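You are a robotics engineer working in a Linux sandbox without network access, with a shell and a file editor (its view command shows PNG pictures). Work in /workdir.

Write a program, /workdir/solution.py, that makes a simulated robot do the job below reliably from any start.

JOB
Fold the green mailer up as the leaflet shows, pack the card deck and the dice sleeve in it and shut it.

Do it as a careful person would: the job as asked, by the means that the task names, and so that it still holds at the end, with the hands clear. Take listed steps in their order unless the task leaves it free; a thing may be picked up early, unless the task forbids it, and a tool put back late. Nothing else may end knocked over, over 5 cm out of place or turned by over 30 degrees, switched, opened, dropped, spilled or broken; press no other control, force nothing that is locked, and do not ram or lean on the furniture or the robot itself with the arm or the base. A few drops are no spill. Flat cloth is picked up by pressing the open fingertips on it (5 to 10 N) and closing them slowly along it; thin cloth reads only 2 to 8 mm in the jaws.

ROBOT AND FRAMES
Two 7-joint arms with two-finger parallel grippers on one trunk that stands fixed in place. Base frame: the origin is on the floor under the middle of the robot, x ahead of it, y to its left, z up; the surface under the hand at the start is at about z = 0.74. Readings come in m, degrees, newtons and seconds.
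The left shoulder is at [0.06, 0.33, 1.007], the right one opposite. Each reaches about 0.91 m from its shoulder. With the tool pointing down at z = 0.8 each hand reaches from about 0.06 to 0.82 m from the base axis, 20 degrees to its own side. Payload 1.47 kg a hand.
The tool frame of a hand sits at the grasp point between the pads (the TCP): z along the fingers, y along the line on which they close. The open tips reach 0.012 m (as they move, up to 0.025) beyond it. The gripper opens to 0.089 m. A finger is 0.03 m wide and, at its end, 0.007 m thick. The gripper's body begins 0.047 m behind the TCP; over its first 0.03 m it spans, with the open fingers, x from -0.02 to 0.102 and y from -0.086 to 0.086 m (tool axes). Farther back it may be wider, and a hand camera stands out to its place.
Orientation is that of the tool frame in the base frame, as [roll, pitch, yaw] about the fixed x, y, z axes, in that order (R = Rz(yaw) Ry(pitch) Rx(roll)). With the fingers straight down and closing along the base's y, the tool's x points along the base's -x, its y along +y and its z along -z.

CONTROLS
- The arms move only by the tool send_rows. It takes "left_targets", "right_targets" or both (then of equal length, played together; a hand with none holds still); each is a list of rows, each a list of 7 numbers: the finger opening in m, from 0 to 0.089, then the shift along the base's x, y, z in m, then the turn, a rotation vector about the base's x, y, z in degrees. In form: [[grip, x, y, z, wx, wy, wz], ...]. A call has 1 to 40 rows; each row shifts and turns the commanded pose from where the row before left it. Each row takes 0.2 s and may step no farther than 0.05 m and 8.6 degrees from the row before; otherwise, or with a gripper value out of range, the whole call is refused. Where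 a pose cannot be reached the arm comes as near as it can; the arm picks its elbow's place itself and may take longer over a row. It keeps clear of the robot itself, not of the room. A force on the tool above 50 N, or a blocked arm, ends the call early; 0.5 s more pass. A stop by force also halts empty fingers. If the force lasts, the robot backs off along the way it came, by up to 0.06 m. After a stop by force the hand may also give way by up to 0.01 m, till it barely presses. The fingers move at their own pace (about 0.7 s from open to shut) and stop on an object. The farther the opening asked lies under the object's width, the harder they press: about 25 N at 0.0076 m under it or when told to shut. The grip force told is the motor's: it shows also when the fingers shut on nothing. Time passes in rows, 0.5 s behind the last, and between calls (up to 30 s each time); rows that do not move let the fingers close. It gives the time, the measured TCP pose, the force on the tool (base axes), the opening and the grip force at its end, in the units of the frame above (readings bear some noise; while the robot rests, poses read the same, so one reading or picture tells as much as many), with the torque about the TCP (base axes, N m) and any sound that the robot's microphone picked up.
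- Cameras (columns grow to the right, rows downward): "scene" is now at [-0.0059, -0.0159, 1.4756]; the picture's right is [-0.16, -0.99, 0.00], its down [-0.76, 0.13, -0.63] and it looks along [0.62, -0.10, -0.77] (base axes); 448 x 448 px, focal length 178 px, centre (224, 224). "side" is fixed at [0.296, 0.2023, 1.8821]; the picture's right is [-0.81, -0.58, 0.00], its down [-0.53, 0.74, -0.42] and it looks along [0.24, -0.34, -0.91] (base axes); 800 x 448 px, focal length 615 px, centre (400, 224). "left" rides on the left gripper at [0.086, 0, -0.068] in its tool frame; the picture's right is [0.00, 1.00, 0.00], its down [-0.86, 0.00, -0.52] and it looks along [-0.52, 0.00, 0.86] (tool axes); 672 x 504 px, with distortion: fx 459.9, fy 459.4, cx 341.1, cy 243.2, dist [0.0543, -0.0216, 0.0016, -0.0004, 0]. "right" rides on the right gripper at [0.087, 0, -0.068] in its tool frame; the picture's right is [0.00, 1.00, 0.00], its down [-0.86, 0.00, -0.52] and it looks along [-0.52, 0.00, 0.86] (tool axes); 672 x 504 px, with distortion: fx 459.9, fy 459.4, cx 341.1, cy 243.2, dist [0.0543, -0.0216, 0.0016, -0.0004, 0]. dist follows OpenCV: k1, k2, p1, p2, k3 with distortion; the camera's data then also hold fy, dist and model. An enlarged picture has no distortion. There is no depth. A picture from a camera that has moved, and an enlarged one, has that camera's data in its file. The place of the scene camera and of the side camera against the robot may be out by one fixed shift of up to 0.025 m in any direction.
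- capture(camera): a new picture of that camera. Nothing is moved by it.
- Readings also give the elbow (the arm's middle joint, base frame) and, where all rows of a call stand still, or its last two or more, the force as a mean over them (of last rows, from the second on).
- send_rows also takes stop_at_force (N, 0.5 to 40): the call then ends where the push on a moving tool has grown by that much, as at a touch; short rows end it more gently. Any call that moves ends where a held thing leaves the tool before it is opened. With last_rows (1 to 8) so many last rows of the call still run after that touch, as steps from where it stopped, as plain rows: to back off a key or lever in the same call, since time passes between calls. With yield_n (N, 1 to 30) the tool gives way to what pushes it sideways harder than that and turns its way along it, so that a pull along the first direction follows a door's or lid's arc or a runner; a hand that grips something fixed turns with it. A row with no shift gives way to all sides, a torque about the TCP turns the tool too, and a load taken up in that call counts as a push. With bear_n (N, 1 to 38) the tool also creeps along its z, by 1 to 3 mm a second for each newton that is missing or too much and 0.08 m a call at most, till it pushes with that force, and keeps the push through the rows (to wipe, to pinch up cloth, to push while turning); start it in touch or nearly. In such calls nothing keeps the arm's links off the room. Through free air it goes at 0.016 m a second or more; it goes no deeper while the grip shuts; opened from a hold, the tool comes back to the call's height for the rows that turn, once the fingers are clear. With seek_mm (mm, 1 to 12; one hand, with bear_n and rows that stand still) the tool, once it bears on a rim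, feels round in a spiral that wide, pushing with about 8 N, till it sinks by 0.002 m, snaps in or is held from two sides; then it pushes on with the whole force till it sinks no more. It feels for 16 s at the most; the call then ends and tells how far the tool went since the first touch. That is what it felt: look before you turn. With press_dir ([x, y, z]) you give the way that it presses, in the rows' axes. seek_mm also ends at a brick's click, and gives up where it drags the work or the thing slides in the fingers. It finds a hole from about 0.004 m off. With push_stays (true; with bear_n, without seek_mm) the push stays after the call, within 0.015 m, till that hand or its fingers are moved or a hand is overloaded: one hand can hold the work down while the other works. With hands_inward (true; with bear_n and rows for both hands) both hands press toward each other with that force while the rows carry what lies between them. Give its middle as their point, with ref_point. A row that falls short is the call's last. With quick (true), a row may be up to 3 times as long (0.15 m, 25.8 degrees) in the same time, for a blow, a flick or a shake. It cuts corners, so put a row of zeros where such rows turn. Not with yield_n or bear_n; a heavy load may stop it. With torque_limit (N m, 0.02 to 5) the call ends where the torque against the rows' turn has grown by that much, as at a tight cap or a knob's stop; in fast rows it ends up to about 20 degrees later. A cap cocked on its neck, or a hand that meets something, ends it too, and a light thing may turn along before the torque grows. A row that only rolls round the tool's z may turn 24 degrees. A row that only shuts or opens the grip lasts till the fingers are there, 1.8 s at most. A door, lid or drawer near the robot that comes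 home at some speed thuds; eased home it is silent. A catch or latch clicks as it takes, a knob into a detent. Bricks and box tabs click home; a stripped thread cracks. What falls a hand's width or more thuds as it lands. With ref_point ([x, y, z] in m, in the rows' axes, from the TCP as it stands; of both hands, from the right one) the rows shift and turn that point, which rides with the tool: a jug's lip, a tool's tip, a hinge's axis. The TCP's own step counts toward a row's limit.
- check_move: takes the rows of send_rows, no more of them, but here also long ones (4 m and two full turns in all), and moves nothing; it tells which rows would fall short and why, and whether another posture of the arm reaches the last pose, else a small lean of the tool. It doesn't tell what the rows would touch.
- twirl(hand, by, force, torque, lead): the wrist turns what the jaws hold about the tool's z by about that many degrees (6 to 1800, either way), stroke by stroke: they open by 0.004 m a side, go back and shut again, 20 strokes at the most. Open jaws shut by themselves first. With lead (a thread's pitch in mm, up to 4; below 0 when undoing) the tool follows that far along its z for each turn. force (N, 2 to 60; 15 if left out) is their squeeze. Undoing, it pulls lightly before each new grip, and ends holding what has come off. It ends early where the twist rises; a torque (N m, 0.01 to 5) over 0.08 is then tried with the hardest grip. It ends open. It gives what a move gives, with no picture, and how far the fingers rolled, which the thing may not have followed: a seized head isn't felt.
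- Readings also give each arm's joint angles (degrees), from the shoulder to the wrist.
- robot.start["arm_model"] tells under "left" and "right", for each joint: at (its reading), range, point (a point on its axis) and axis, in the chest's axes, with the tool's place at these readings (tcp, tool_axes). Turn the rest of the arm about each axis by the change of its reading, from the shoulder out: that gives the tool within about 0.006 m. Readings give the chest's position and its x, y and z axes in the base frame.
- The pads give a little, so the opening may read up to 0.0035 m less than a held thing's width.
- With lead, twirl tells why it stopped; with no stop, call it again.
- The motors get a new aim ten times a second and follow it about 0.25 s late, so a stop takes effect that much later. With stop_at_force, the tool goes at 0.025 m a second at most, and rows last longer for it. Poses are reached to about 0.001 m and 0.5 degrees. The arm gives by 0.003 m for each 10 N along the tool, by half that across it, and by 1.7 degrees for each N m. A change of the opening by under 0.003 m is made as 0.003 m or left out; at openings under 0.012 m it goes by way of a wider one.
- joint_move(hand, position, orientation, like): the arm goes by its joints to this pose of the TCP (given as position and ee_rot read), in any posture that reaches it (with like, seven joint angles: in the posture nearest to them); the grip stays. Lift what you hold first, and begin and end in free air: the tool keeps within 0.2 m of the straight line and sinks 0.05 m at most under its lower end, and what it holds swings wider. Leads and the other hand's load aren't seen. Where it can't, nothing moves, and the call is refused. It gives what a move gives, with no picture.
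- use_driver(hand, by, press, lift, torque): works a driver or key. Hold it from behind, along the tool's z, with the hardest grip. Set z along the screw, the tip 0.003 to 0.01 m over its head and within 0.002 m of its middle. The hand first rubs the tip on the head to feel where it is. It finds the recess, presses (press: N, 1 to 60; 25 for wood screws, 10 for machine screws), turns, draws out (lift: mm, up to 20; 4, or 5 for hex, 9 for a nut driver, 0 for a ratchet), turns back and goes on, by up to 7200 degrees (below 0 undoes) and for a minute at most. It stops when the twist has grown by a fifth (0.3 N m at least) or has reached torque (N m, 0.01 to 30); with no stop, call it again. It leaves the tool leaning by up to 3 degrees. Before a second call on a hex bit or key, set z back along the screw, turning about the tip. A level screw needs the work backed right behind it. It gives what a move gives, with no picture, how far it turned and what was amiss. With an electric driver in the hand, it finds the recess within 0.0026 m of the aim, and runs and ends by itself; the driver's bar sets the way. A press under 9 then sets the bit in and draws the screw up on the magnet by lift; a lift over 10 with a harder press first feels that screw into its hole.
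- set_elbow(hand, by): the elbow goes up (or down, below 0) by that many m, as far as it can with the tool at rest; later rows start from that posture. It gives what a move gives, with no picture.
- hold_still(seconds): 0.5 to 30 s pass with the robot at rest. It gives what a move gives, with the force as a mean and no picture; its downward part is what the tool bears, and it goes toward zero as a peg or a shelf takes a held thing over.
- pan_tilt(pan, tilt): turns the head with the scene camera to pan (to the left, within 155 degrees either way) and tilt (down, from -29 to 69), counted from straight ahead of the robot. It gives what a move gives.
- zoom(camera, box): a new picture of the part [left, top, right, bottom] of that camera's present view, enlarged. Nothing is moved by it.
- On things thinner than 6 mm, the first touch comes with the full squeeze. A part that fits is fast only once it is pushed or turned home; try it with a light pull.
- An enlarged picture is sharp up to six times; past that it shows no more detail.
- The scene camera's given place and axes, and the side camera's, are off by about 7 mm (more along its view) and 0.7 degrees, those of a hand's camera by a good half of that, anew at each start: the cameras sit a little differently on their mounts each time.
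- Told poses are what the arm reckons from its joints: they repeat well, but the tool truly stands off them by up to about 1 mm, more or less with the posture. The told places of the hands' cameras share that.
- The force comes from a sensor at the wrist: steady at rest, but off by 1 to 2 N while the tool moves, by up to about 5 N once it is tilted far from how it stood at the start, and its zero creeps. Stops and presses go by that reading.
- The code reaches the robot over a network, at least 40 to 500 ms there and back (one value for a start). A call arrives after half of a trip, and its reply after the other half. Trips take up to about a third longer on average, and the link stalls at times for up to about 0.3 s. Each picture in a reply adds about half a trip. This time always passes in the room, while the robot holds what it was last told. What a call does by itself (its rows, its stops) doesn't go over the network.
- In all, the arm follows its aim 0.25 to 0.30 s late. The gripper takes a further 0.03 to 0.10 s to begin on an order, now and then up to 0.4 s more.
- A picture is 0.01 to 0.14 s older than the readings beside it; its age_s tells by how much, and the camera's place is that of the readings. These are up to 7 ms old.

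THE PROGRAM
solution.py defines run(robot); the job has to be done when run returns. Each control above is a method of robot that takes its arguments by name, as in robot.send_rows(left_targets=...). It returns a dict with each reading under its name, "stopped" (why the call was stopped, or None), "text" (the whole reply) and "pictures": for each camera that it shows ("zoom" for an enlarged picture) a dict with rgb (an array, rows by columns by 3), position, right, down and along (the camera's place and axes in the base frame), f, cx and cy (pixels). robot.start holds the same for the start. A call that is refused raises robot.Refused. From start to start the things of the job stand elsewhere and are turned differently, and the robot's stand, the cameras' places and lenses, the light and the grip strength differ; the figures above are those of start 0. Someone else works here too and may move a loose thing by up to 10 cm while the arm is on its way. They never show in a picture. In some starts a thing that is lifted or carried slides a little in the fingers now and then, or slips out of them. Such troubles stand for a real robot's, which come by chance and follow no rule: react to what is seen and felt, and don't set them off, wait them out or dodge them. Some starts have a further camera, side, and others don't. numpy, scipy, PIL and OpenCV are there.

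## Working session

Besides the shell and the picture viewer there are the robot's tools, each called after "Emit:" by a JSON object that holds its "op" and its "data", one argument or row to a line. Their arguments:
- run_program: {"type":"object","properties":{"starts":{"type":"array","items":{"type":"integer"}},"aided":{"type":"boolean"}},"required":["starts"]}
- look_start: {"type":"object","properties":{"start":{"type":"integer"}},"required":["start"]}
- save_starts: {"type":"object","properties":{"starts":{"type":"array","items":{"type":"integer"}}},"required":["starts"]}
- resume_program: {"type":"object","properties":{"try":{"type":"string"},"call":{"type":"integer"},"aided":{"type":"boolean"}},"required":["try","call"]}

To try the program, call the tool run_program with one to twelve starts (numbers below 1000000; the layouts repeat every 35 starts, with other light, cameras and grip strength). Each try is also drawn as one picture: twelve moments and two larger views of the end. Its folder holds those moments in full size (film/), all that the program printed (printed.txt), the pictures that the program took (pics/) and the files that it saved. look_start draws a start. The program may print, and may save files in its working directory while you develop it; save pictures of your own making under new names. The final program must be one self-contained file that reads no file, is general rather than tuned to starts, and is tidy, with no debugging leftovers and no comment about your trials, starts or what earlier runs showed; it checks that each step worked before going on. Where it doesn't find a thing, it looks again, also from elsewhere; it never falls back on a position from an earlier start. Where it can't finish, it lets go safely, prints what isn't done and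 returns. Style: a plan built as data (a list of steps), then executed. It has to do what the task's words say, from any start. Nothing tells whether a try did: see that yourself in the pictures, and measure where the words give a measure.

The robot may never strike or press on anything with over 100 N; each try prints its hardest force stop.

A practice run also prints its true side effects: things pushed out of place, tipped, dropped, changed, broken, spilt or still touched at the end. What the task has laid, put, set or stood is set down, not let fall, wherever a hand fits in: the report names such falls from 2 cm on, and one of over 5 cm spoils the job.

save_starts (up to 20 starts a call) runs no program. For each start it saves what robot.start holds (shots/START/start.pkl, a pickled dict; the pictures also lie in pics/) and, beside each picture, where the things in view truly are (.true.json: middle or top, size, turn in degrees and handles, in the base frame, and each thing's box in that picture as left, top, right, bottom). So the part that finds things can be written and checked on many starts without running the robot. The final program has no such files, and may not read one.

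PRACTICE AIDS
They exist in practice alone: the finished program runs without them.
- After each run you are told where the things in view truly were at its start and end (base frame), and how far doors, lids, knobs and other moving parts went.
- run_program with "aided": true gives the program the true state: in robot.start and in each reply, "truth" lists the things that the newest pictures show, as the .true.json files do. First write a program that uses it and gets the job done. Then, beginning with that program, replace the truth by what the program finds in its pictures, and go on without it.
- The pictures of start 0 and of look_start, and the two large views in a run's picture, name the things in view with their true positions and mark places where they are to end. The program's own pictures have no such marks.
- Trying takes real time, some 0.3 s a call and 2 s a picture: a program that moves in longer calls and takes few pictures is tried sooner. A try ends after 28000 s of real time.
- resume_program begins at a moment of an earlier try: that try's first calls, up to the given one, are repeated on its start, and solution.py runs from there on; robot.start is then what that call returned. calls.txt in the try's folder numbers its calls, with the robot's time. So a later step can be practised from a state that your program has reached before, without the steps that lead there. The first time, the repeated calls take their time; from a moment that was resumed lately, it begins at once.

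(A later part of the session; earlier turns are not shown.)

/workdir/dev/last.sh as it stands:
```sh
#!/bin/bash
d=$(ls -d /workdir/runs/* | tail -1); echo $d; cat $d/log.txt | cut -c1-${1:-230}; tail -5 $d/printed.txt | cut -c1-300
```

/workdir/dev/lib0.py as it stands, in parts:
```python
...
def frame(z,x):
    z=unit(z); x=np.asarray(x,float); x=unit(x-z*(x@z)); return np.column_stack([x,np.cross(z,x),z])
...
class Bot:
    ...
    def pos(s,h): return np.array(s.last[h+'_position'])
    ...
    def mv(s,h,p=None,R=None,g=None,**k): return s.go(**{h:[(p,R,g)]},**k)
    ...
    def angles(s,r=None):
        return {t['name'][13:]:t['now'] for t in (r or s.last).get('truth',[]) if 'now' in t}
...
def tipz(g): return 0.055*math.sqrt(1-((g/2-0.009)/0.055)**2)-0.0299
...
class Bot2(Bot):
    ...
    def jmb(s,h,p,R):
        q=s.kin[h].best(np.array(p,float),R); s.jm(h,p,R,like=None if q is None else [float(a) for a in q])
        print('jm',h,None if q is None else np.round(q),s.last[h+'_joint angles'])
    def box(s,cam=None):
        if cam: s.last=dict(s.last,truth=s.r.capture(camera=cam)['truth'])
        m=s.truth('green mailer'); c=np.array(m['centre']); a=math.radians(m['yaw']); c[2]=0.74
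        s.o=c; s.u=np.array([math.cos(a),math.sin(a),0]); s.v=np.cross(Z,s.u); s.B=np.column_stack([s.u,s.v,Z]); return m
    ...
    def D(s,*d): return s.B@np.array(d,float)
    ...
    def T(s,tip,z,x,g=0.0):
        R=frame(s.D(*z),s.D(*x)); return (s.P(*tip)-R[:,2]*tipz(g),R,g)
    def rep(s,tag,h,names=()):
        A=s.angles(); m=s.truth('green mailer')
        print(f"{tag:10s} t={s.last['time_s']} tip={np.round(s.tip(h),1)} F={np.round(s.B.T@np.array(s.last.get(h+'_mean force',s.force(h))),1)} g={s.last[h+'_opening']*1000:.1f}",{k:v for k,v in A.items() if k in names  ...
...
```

View /tmp/m.png

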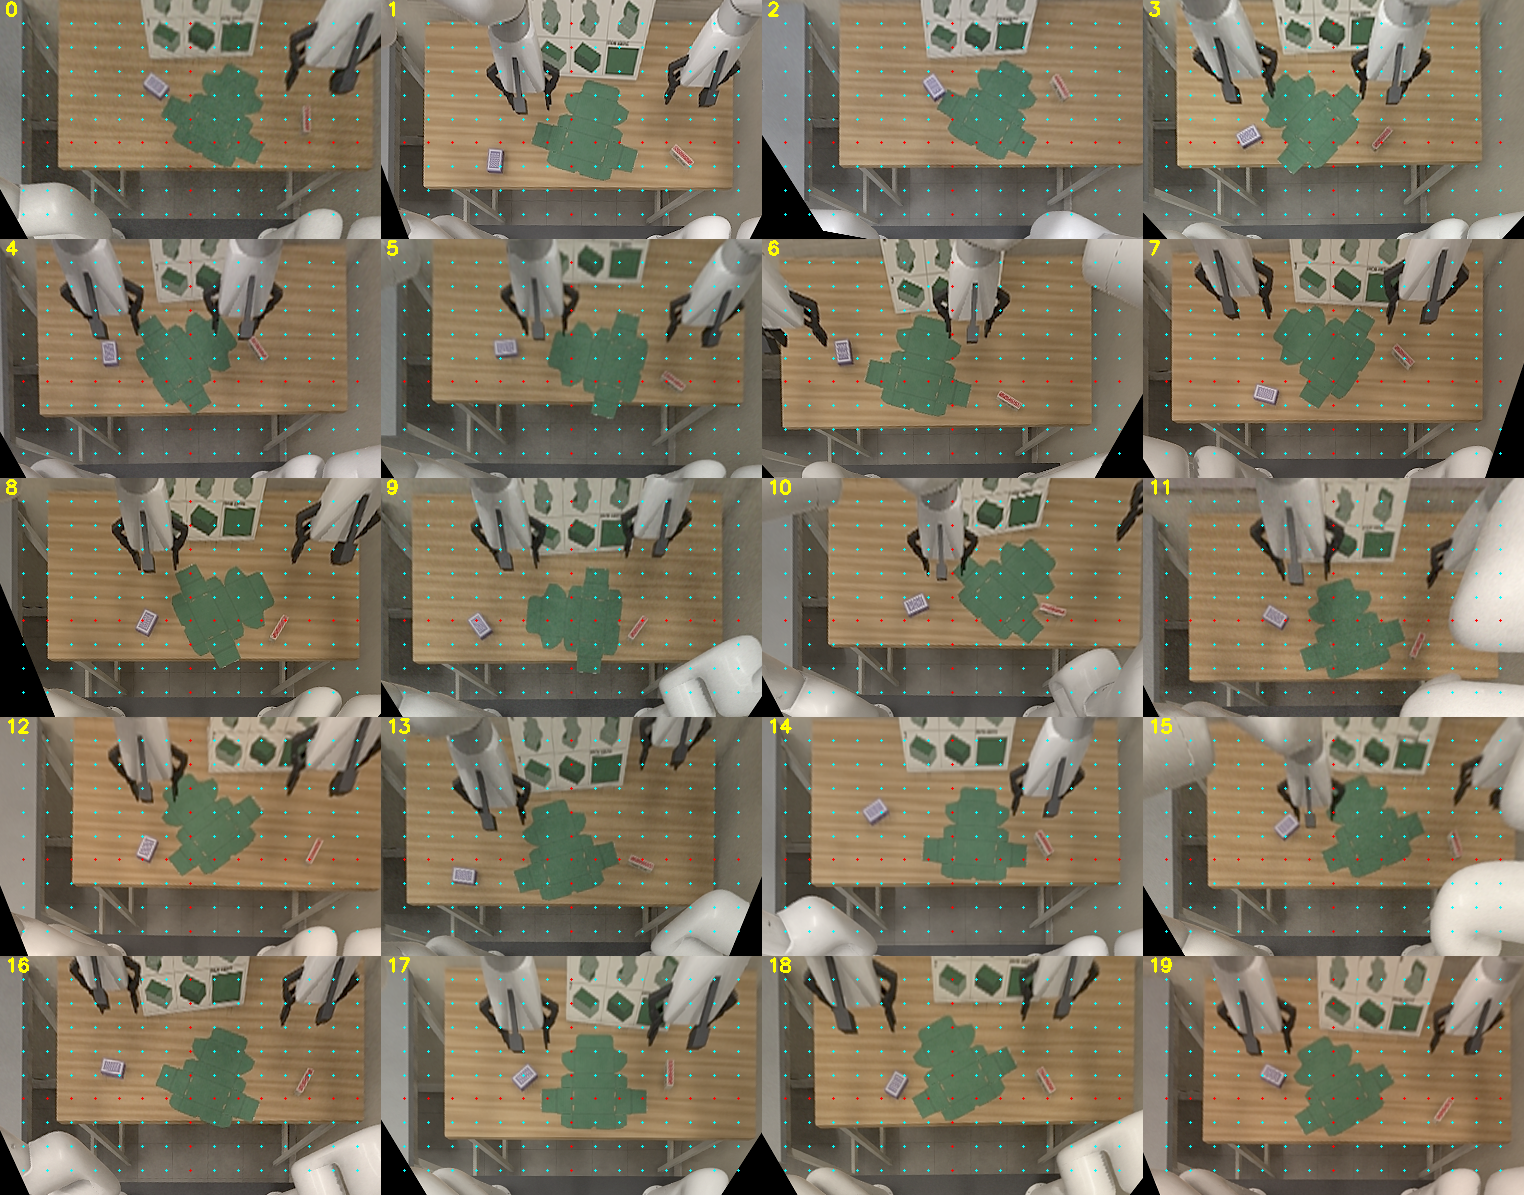

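```bash
cd /workdir
cat >> dev/lib0.py <<'E'
def _F(s,pt,z,x,g,off):
    "pose with tool-frame point off (mm; y from inner pad face of finger sign, z from tip) at box point pt"
    R=frame(s.D(*z),s.D(*x)); return (s.P(*pt)-R@(np.array(off)/1000+[0,0,tipz(g)]),R,g)
Bot2.F=_F
E
cat > dev/e1.py <<'E'
def run(robot):
    b=Bot2(robot); b.box()
    g=0.08
    b.jmb(L,*b.T((-30,0,200),dn,(-1,0,0),g)[:2])
    b.w(L,[b.T((-30,0,10),dn,(-1,0,0),g)],hold=2)
    b.w(L,[b.T((-30,0,-7),dn,(-1,0,0),g)],step=0.003,hold=2); b.rep('hold',L)
    b.box('side')
    g=0.05; x=(0,1,0)   # tool y = z cross x = +u
    b.jmb(R,*b.T((225,0,200),dn,x,g)[:2])
    for tilt in (4,12):
        z=(-math.sin(math.radians(tilt)),0,-math.cos(math.radians(tilt)))
        P=lambda u,h: b.F((u,0,h),z,x,g,(0,25,0))
        b.w(R,[P(225,40),P(225,6)],hold=2)
        b.w(R,[P(225,-4)],opts=dict(stop_at_force=2),step=0.001)
        b.w(R,[(None,None,None)],hold=2); b.rep('touch',R)
        b.w(R,[(b.cmd[R][0]-b.u*0.02,None,None)],opts=dict(stop_at_force=4),step=0.001); b.rep('edge',R)
        b.w(R,[(None,None,None)],hold=2); b.rep('rest',R)
        for i in range(4):
            b.mv(R,b.cmd[R][0]+Z*0.005-b.u*0.0005*(i+1),hold=2,step=0.002); b.rep('lift',R)
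        b.w(R,[P(235,40)]); b.box('side'); b.rep('off',R)
E
cat dev/lib0.py dev/e1.py > solution.py; python3 dev/dry.py 17
```

```text
1 jm left [42, 17, 0, 97, 0, 66, 132] 
4 jm right [5, -10, 0, 128, 0, 62, 5] 
```

Emit:
{"op": "run_program", "data": {
  "starts": [17],
  "aided": true
}}

```text
start 17: the program ran to its end; ended at 57 s after 27 calls; force stops 0; side effects: mo box is still touched; picture: runs/012_start17/film.png
truly, at the start (base frame, m): green mailer middle [0.474, -0.071, 0.741], turned -90.0 degrees; card deck middle [0.562, 0.214, 0.749], turned 42.0 degrees; green mailer inside top [0.478, -0.071, 0.742], turned -90.0 degrees; dice sleeve middle [0.578, -0.377, 0.751], turned 0.0 degrees; green mailer left inner wall middle [0.475, 0.117, 0.741], turned to 0.0 degrees (shut 90.0, open 0.0); green mailer left wall top middle [0.475, 0.084, 0.741], turned to 0.0 degrees (shut 90.0, open 0.0); green mailer left outer wall middle [0.475, 0.051, 0.741], turned to -0.0 degrees (shut 90.0, open 0.0); green mailer left front ear middle [0.392, 0.041, 0.741], turned to -0.0 degrees (shut 90.0, open 0.0); green mailer left back ear middle [0.557, 0.041, 0.741], turned to 0.0 degrees (shut 90.0, open 0.0); green mailer right front ear middle [0.391, -0.182, 0.741], turned to -0.0 degrees (shut 90.0, open 0.0); green mailer right wall top middle [0.473, -0.226, 0.741], turned to 0.0 degrees (shut 90.0, open 0.0); green mailer right outer wall middle [0.473, -0.193, 0.741], turned to -0.0 degrees (shut 90.0, open 0.0); green mailer right inner wall middle [0.473, -0.259, 0.741], turned to 0.0 degrees (shut 90.0, open 0.0); green mailer front wall middle [0.39, -0.071, 0.741], turned to 0.0 degrees (shut 90.0, open 0.0); green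 mailer right back ear middle [0.556, -0.183, 0.741], turned to 0.0 degrees (shut 90.0, open 0.0); green mailer left lid wing middle [0.643, 0.034, 0.741], turned to 0.0 degrees (shut 90.0, open 0.0)
truly, at the end (base frame, m): green mailer middle [0.477, -0.067, 0.741], turned -91.0 degrees; card deck middle [0.562, 0.214, 0.749], turned 42.0 degrees; green mailer inside top [0.481, -0.067, 0.742], turned -91.0 degrees; dice sleeve middle [0.578, -0.377, 0.751], turned 0.0 degrees; green mailer right inner wall middle [0.474, -0.255, 0.741], turned to -0.0 degrees (shut 90.0, open 0.0); green mailer front wall middle [0.392, -0.066, 0.741], turned to 0.0 degrees (shut 90.0, open 0.0); green mailer back wall middle [0.561, -0.068, 0.741], turned to -0.0 degrees (shut 90.0, open 0.0); green mailer right wall top middle [0.475, -0.222, 0.741], turned to -0.0 degrees (shut 90.0, open 0.0); green mailer left outer wall middle [0.478, 0.055, 0.741], turned to 0.0 degrees (shut 90.0, open 0.0); green mailer right outer wall middle [0.475, -0.189, 0.741], turned to 0.0 degrees (shut 90.0, open 0.0); green mailer left front ear middle [0.395, 0.046, 0.741], turned to 0.0 degrees (shut 90.0, open 0.0); green mailer left back ear middle [0.561, 0.044, 0.741], turned to 0.0 degrees (shut 90.0, open 0.0); green mailer left wall top middle [0.478, 0.089, 0.741], turned to -0.0 degrees (shut 90.0, open 0.0); green mailer right back ear middle [0.558, -0.18, 0.741], turned to 0.0 degrees (shut 90.0, open 0.0); green mailer right front ear middle [0.392, -0.178, 0.741], turned to 0.0 degrees (shut 90.0, open 0.0); green mailer left inner wall middle [0.479, 0.121, 0.741], turned to -0.0 degrees (shut 90.0, open 0.0)
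truly, parts that move: green mailer left inner wall turns from 90 (shut) to 0 (open) degrees: 0 at the start, 0 to 0 on the way, -0 at the end; green mailer left wall top turns from 90 (shut) to 0 (open) degrees: 0 at the start, 0 to 0 on the way, -0 at the end; green mailer left outer wall turns from 90 (shut) to 0 (open) degrees: -0 at the start, -0 to -0 on the way, 0 at the end; green mailer left front ear turns from 90 (shut) to 0 (open) degrees: -0 at the start, -0 to -0 on the way, 0 at the end; green mailer left back ear turns from 90 (shut) to 0 (open) degrees: 0 at the start, 0 to 0 on the way, 0 at the end; green mailer right front ear turns from 90 (shut) to 0 (open) degrees: -0 at the start, -0 to -0 on the way, 0 at the end; green mailer right wall top turns from 90 (shut) to 0 (open) degrees: 0 at the start, 0 to 0 on the way, -0 at the end; green mailer right outer wall turns from 90 (shut) to 0 (open) degrees: -0 at the start, -0 to -0 on the way, 0 at the end
```

```bash
cd /workdir; dev/last.sh
```

```text
/workdir/runs/012_start17
jm left [ 42.  17.  -0.  97.   0.  66. 132.] [43.9, 17.0, -2.2, 97.1, 0.4, 66.0, 131.6]
hold       t=11.5 tip=[-29.5   1.7   1.7] F=[-3.6 -2.6 12.5] g=82.5 {} ([0.474, -0.071, 0.741], -90.0, 0) []
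jm right [  5. -10.  -0. 128.   0.  62.   5.] [6.7, -10.0, -1.8, 128.4, -0.4, 61.5, 5.1]
STOPPED stopped in row 9 (right hand): the force on the tool changed by as muc
touch      t=22.8 tip=[199.7   0.5   1.1] F=[-0.   0.  -0.1] g=50.2 {} ([0.474, -0.071, 0.741], -90.0, 0) []
STOPPED stopped in row 12 (right hand): the force on the tool changed by as mu
edge       t=26.0 tip=[190.3   0.4   2.8] F=[ 0.5 -0.3  2.4] g=50.5 {} ([0.474, -0.071, 0.741], -90.0, 0) []
rest       t=27.4 tip=[190.7   0.4   2.6] F=[ 0.2 -0.7  3.2] g=50.5 {} ([0.474, -0.071, 0.741], -90.0, 0) []
lift       t=29.2 tip=[189.7  -0.4   6.2] F=[ 0.1  0.1 -0.2] g=50.2 {} ([0.474, -0.071, 0.741], -90.0, 0) []
lift       t=31.0 tip=[189.8  -0.2  11.3] F=[-0.1  0.3 -0.2] g=50.2 {} ([0.474, -0.071, 0.741], -90.0, 0) []
lift       t=32.9 tip=[187.7  -0.3  15.9] F=[ 0.   0.  -0.3] g=50.2 {} ([0.475, -0.072, 0.741], -90.0, 0) []
lift       t=34.6 tip=[185.2  -0.3  20.9] F=[ 0.1  0.1 -0.2] g=50.2 {} ([0.475, -0.072, 0.741], -90.0, 0) []
off        t=35.9 tip=[209.8  -1.5  40. ] F=[ 0.1 -0.  -0.4] g=50.2 {} ([0.475, -0.072, 0.741], -90.0, 0) []
STOPPED stopped in row 6 (right hand): the force on the tool changed by as muc
touch      t=41.6 tip=[200.7  -0.3   5.5] F=[-0.   0.2 -0.1] g=50.2 {} ([0.475, -0.072, 0.741], -90.0, 0) []
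STOPPED stopped in row 19 (right hand): the force on the tool changed by as mu
edge       t=46.1 tip=[184.9  -0.1   6.7] F=[-0.2 -0.3  2.2] g=50.2 {} ([0.476, -0.067, 0.741], -91.0, 0) []
rest       t=47.5 tip=[185.   -0.1   6.5] F=[ 0.  -0.3  2.6] g=50.2 {} ([0.476, -0.067, 0.741], -91.0, 0) []
lift       t=49.3 tip=[185.   -1.   10.5] F=[-0.1  0.1 -0.4] g=50.2 {} ([0.476, -0.067, 0.741], -91.0, 0) []
lift       t=51.1 tip=[183.6  -0.7  16. ] F=[ 0.   0.1 -0.2] g=50.2 {} ([0.476, -0.067, 0.741], -91.0, 0) []
lift       t=52.9 tip=[182.3  -0.6  20.9] F=[-0.   0.2 -0.3] g=50.2 {} ([0.476, -0.067, 0.741], -91.0, 0) []
lift       t=54.7 tip=[180.1  -0.8  25.7] F=[ 0.1  0.2 -0.4] g=50.2 {} ([0.477, -0.067, 0.741], -91.0, 0) []
off        t=56.1 tip=[215.7   1.7  44.7] F=[-0.1  0.3 -0.4] g=50.2 {} ([0.477, -0.067, 0.741], -91.0, 0) []
```

```bash
cd /workdir
cat > dev/e1.py <<'E'
def run(robot):
    b=Bot2(robot); b.box()
    b.jmb(R,*b.T((0,45,200),dn,(1,0,0))[:2])
    b.w(R,[b.T((0,45,10),dn,(1,0,0))],hold=3)
    b.w(R,[b.T((0,45,-6),dn,(1,0,0))],step=0.003)
    b.w(R,[b.T((0,-40,-6),dn,(1,0,0))],step=0.008); b.rep('drag',R)
    b.mv(R,b.cmd[R][0]+Z*0.03,g=0.089)
    b.box('side')
    tr=(-0.3,0,-1); g=0.089
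    b.w(R,[b.T((55,5,30),tr,(1,0,0),g),b.T((55,5,-4),tr,(1,0,0),g)],step=0.01,hold=2); b.rep('press',R)
    x=(-1,0,0); g=0.05   # tool y = z cross x = +v ; outer pad at y=-25
    t=(0.25,0.25,-1)
    P=lambda v,h,t=t,g=g,d=15: b.F((-50,v,h),t,x,g,(0,-g*500,-d))
    b.jmb(L,*P(-130,150)[:2])
    b.w(L,[P(-125,30),P(-125,0),P(-117,0)]); b.rep('pre',L)
    for a in(5,15,30,45,60,75):
        r=58; b.w(L,[P(-53.5-r*math.cos(math.radians(a)),r*math.sin(math.radians(a)))],step=0.005,hold=2); b.rep(f'lift{a}',L)
    b.box('side')
    def W(a,g,r=33,off=0):
        a=math.radians(a); e=np.array([0,-math.cos(a),math.sin(a)]); n=np.array([0,math.sin(a),math.cos(a)])
        return b.T(np.array([-50,-53.5,1])+e*r+n*off,-e,x,g)
    b.w(L,[W(70,0.03,40,10),W(70,0.03,33,0),W(70,0.0)],hold=5,step=0.005); b.rep('pinch',L)
    b.mv(R,b.cmd[R][0]+Z*0.03); b.w(R,[b.T((250,0,200),tr,(1,0,0),0.089)]); b.rep('free',L)
    robot.zoom(camera='side',box=[300,120,560,380])
    cur=70
    def sweep(to):
        nonlocal cur
        b.w(L,[W(a,0) for a in np.linspace(cur,to,int(abs(to-cur)/7)+2)[1:]],hold=2); cur=to
        F=np.array(b.last['left_mean force']); T=np.array(b.last['left_wrist_torque'])+np.cross(b.pos(L)-b.P(-50,-53.5,1),F)
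        b.rep(f'at{to} {T@b.u:.3f}',L)
    for top,low in((90,50),(110,60),(130,70),(145,80)):
        sweep(top); sweep(low)
        b.w(L,[W(low,0.06)],hold=4); b.rep('open',L)
        a=b.angles().get('front wall',low); cur=a; b.box('scene')
        b.w(L,[W(a,0.06),W(a,0.0)],hold=5)
    sweep(145); b.last=robot.hold_still(seconds=20); sweep(80); b.w(L,[W(80,0.06)],hold=4); b.rep('open',L)
    b.last=robot.hold_still(seconds=25); b.rep('wait',L)
E
cat dev/lib0.py dev/e1.py > solution.py; python3 dev/dry.py 17 0.41 -0.07 -90
```

```text
1 jm right [33, 1, 0, 116, 0, 63, 123] 
7 jm left [56, -14, 0, 150, -8, 25, 151] 
8 left [66, 15, -17, 150, -32, -5, 171] margin J7 3 J6min 1 
9 left [62, 15, -14, 150, -33, -4, 171] margin J7 4 J6min 4 
10 left [57, 12, -9, 150, -34, -2, 171] margin J7 4 J6min 2 
11 left [49, 10, -1, 150, -31, 1, 167] margin J7 5 J6min 0 
12 left [45, 8, 3, 149, -24, 4, 160] margin J7 10 J6min 2 
13 left [44, 7, 4, 148, -16, 5, 152] margin J7 17 J6min 4 
14 left [44, 7, 3, 147, -11, 7, 147] margin J7 24 J6min 6 
15 left [94, 12, -39, 142, -29, 20, 172] margin J7 3 J6min 9 ERR 0.026Traceback (most recent call last):
  File "/workdir/dev/dry.py", line 33, in <module>
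    S.run(Fake())
    ~~~~~^^^^^^^^
  File "/workdir/solution.py", line 149, in run
    sweep(top); sweep(low)
    ~~~~~^^^^^
  File "/workdir/solution.py", line 146, in sweep
    F=np.array(b.last['left_mean force']); T=np.array(b.last['left_wrist_torque'])+np.cross(b.pos(L)-b.P(-50,-53.5,1),F)
               ~~~~~~^^^^^^^^^^^^^^^^^^^
KeyError: 'left_mean force'
```

Emit:
{"op": "run_program", "data": {
  "starts": [17],
  "aided": true
}}

```text
start 17: the program ran to its end; ended at 145 s after 45 calls; force stops 0; side effects: none; picture: runs/013_start17/film.png
truly, at the start (base frame, m): green mailer middle [0.474, -0.071, 0.741], turned -90.0 degrees; card deck middle [0.562, 0.214, 0.749], turned 42.0 degrees; green mailer inside top [0.478, -0.071, 0.742], turned -90.0 degrees; dice sleeve middle [0.578, -0.377, 0.751], turned 0.0 degrees; green mailer left inner wall middle [0.475, 0.117, 0.741], turned to 0.0 degrees (shut 90.0, open 0.0); green mailer left wall top middle [0.475, 0.084, 0.741], turned to 0.0 degrees (shut 90.0, open 0.0); green mailer left outer wall middle [0.475, 0.051, 0.741], turned to -0.0 degrees (shut 90.0, open 0.0); green mailer left front ear middle [0.392, 0.041, 0.741], turned to -0.0 degrees (shut 90.0, open 0.0); green mailer left back ear middle [0.557, 0.041, 0.741], turned to 0.0 degrees (shut 90.0, open 0.0); green mailer right front ear middle [0.391, -0.182, 0.741], turned to -0.0 degrees (shut 90.0, open 0.0); green mailer right wall top middle [0.473, -0.226, 0.741], turned to 0.0 degrees (shut 90.0, open 0.0); green mailer right outer wall middle [0.473, -0.193, 0.741], turned to -0.0 degrees (shut 90.0, open 0.0); green mailer right inner wall middle [0.473, -0.259, 0.741], turned to 0.0 degrees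 (shut 90.0, open 0.0); green mailer front wall middle [0.39, -0.071, 0.741], turned to 0.0 degrees (shut 90.0, open 0.0); green mailer right back ear middle [0.556, -0.183, 0.741], turned to 0.0 degrees (shut 90.0, open 0.0); green mailer left lid wing middle [0.643, 0.034, 0.741], turned to 0.0 degrees (shut 90.0, open 0.0)
truly, at the end (base frame, m): green mailer middle [0.407, -0.066, 0.741], turned -92.0 degrees; card deck middle [0.562, 0.214, 0.749], turned 42.0 degrees; green mailer inside top [0.411, -0.066, 0.742], turned -92.0 degrees; dice sleeve middle [0.578, -0.377, 0.751], turned 0.0 degrees; green mailer front wall middle [0.348, -0.064, 0.771], turned to 79.9 degrees (shut 90.0, open 0.0); green mailer left front ear middle [0.351, 0.048, 0.77], turned to -1.2 degrees (shut 90.0, open 0.0); green mailer left outer wall middle [0.411, 0.056, 0.741], turned to 0.1 degrees (shut 90.0, open 0.0); green mailer left wall top middle [0.412, 0.089, 0.741], turned to 0.0 degrees (shut 90.0, open 0.0); green mailer left inner wall middle [0.413, 0.122, 0.741], turned to 0.0 degrees (shut 90.0, open 0.0); green mailer back wall middle [0.491, -0.069, 0.741], turned to -0.0 degrees (shut 90.0, open 0.0); green mailer right front ear middle [0.344, -0.176, 0.77], turned to -1.2 degrees (shut 90.0, open 0.0); green mailer left back ear middle [0.493, 0.043, 0.741], turned to 0.4 degrees (shut 90.0, open 0.0); green mailer right outer wall middle [0.403, -0.188, 0.741], turned to 0.1 degrees (shut 90.0, open 0.0); green mailer right inner wall middle [0.401, -0.254, 0.741], turned to 0.1 degrees (shut 90.0, open 0.0); green mailer right wall top middle [0.402, -0.221, 0.741], turned to 0.2 degrees (shut 90.0, open 0.0); green mailer right back ear middle [0.486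, -0.181, 0.741], turned to 0.1 degrees (shut 90.0, open 0.0)
truly, parts that move: green mailer left inner wall turns from 90 (shut) to 0 (open) degrees: 0 at the start, 0 to 0 on the way, 0 at the end; green mailer left wall top turns from 90 (shut) to 0 (open) degrees: 0 at the start, 0 to 0 on the way, 0 at the end; green mailer left outer wall turns from 90 (shut) to 0 (open) degrees: -0 at the start, -0 to 0.4 on the way, 0.1 at the end; green mailer left front ear turns from 90 (shut) to 0 (open) degrees: -0 at the start, -7.1 to 0.1 on the way, -1.2 at the end; green mailer left back ear turns from 90 (shut) to 0 (open) degrees: 0 at the start, 0 to 0.4 on the way, 0.4 at the end; green mailer right front ear turns from 90 (shut) to 0 (open) degrees: -0 at the start, -7.1 to 0.1 on the way, -1.2 at the end; green mailer right wall top turns from 90 (shut) to 0 (open) degrees: 0 at the start, 0 to 0.2 on the way, 0.2 at the end; green mailer right outer wall turns from 90 (shut) to 0 (open) degrees: -0 at the start, -0.3 to 0.1 on the way, 0.1 at the end
```

```bash
cd /workdir; dev/last.sh
```

```text
/workdir/runs/013_start17
jm right [ 29.  11.  -0. 104.   0.  65. 119.] [30.2, 11.1, -0.8, 103.7, 0.1, 65.2, 119.4]
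drag       t=13.8 tip=[ -1.6 -34.7   0.9] F=[0.4 3.4 8.6] g=0.0 {} ([0.405, -0.068, 0.741], -90.0, 0) []
press      t=19.2 tip=[54.8  6.   4.9] F=[ 2.8 -6.5 22. ] g=89.3 {} ([0.402, -0.068, 0.741], -90.0, 0) []
jm left [ 57. -16.   0. 151.  -9.  25. 153.] [53.5, -15.7, 3.6, 151.5, -7.5, 25.3, 151.6]
pre        t=28.5 tip=[-45.7 -87.8  -3.9] F=[-0.1  0.2  6.8] g=52.4 {} ([0.402, -0.068, 0.741], -90.0, 0) []
lift5      t=30.0 tip=[-46.4 -85.6  -3.2] F=[ 0.3 -4.6  2.4] g=51.7 {'front wall': 0.7} ([0.404, -0.068, 0.741], -91.0, 0) []
lift15     t=31.8 tip=[-47.1 -83.    6.1] F=[ 1.  -3.1 -0.8] g=50.2 {'front wall': 9.7} ([0.405, -0.068, 0.741], -91.0, 0) []
lift30     t=33.8 tip=[-47.8 -77.7  19.2] F=[-1.  -3.6 -0.5] g=50.5 {'front wall': 22.1} ([0.406, -0.068, 0.741], -92.0, 0) []
lift45     t=35.8 tip=[-46.8 -69.2  31.8] F=[-0.9 -5.   0.9] g=50.5 {'front wall': 36.6} ([0.406, -0.068, 0.741], -92.0, 0) []
lift60     t=37.8 tip=[-46.4 -55.8  41.8] F=[ 0.  -3.3  0.9] g=50.2 {'front wall': 53.7} ([0.407, -0.068, 0.741], -92.0, 0) []
lift75     t=39.9 tip=[-46.6 -41.6  47.4] F=[ 1.  -2.  -0.4] g=49.8 {'front wall': 68.8} ([0.407, -0.068, 0.741], -92.0, 0) []
pinch      t=44.2 tip=[-49.9 -64.9  32.1] F=[ 0.6 -2.6  1. ] g=1.9 {'front wall': 69.9} ([0.407, -0.068, 0.741], -92.0, 0) []
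free       t=48.8 tip=[-50.1 -64.3  31.9] F=[ 1.  -1.3  3.3] g=1.9 {'front wall': 69.4} ([0.408, -0.068, 0.741], -92.0, 0) []
at90 0.155 t=51.0 tip=[-50.4 -53.5  33.9] F=[-0.1 -0.2  3.3] g=1.9 {'front wall': 89.6} ([0.407, -0.068, 0.741], -92.0, 0) []
at50 0.056 t=53.5 tip=[-50.2 -74.3  26.7] F=[ 2.2 -1.4  4.6] g=1.9 {'front wall': 49.5} ([0.408, -0.067, 0.741], -92.0, 0) []
open       t=55.4 tip=[-50.3 -74.6  26. ] F=[ 1.9 -1.7  1.7] g=59.7 {'front wall': 44.4} ([0.408, -0.067, 0.741], -92.0, 0) []
at110 -0.002 t=61.2 tip=[-49.8 -42.5  31.8] F=[-0.5  0.   1.4] g=1.9 {'front wall': 110.1} ([0.408, -0.068, 0.741], -92.0, 0) []
at60 0.086 t=64.0 tip=[-49.7 -70.1  29.7] F=[ 1.5 -1.4  3. ] g=1.9 {'front wall': 59.9} ([0.408, -0.068, 0.741], -92.0, 0) []
open       t=65.8 tip=[-50.  -69.7  28.8] F=[ 1.5 -1.3  1.3] g=59.7 {'front wall': 55.8} ([0.408, -0.068, 0.741], -92.0, 0) []
at130 -0.159 t=71.7 tip=[-50.2 -32.4  26. ] F=[-0.9  0.6  0.4] g=1.9 {'front wall': 129.8} ([0.409, -0.067, 0.741], -92.0, 0) []
at70 0.085 t=74.7 tip=[-50.6 -65.3  31.5] F=[ 0.9 -1.   2.5] g=1.9 {'front wall': 69.9} ([0.407, -0.066, 0.741], -92.0, 0) []
open       t=76.5 tip=[-50.7 -64.5  31.4] F=[ 0.9 -0.9  0.9] g=59.7 {'front wall': 66.9} ([0.407, -0.066, 0.741], -92.0, 0) []
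at145 0.139 t=82.8 tip=[-50.2 -26.4  20.3] F=[-1.   0.5  2.2] g=1.9 {'front wall': 144.2, 'left front ear': -5.6, 'right front ear': -5.5} ([0.407, -0.066, 0.741], -92.0, 0) []
at80 0.113 t=85.9 tip=[-50.3 -58.9  33.5] F=[ 0.2 -0.5  2.2] g=1.9 {'front wall': 80.0, 'left front ear': -1.2, 'right front ear': -1.2} ([0.407, -0.066, 0.741], -92.0, 0) []
open       t=87.8 tip=[-50.5 -59.4  32.7] F=[ 0.5 -0.4  0.5] g=59.7 {'front wall': 75.9, 'left front ear': -1.2, 'right front ear': -1.2} ([0.407, -0.066, 0.741], -92.0, 0) []
at145 0.103 t=93.6 tip=[-50.4 -25.8  20.1] F=[-1.4  0.8  1.8] g=1.9 {'front wall': 144.1, 'left front ear': -5.8, 'right front ear': -5.7} ([0.408, -0.066, 0.741], -92.0, 0) []
at80 0.054 t=117.5 tip=[-49.9 -59.4  33.1] F=[ 0.3 -0.2  1.4] g=1.9 {'front wall': 79.9, 'left front ear': -1.2, 'right front ear': -1.2} ([0.407, -0.066, 0.741], -92.0, 0) []
open       t=119.3 tip=[-50.3 -58.9  33.2] F=[ 0.4 -0.4  0.6] g=59.7 {'front wall': 79.9, 'left front ear': -1.2, 'right front ear': -1.2} ([0.407, -0.066, 0.741], -92.0, 0) []
wait       t=145.1 tip=[-50.3 -58.9  33.2] F=[ 0.4 -0.3  0.7] g=59.7 {'front wall': 79.9, 'left front ear': -1.2, 'right front ear': -1.2} ([0.407, -0.066, 0.741], -92.0, 0) []
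```

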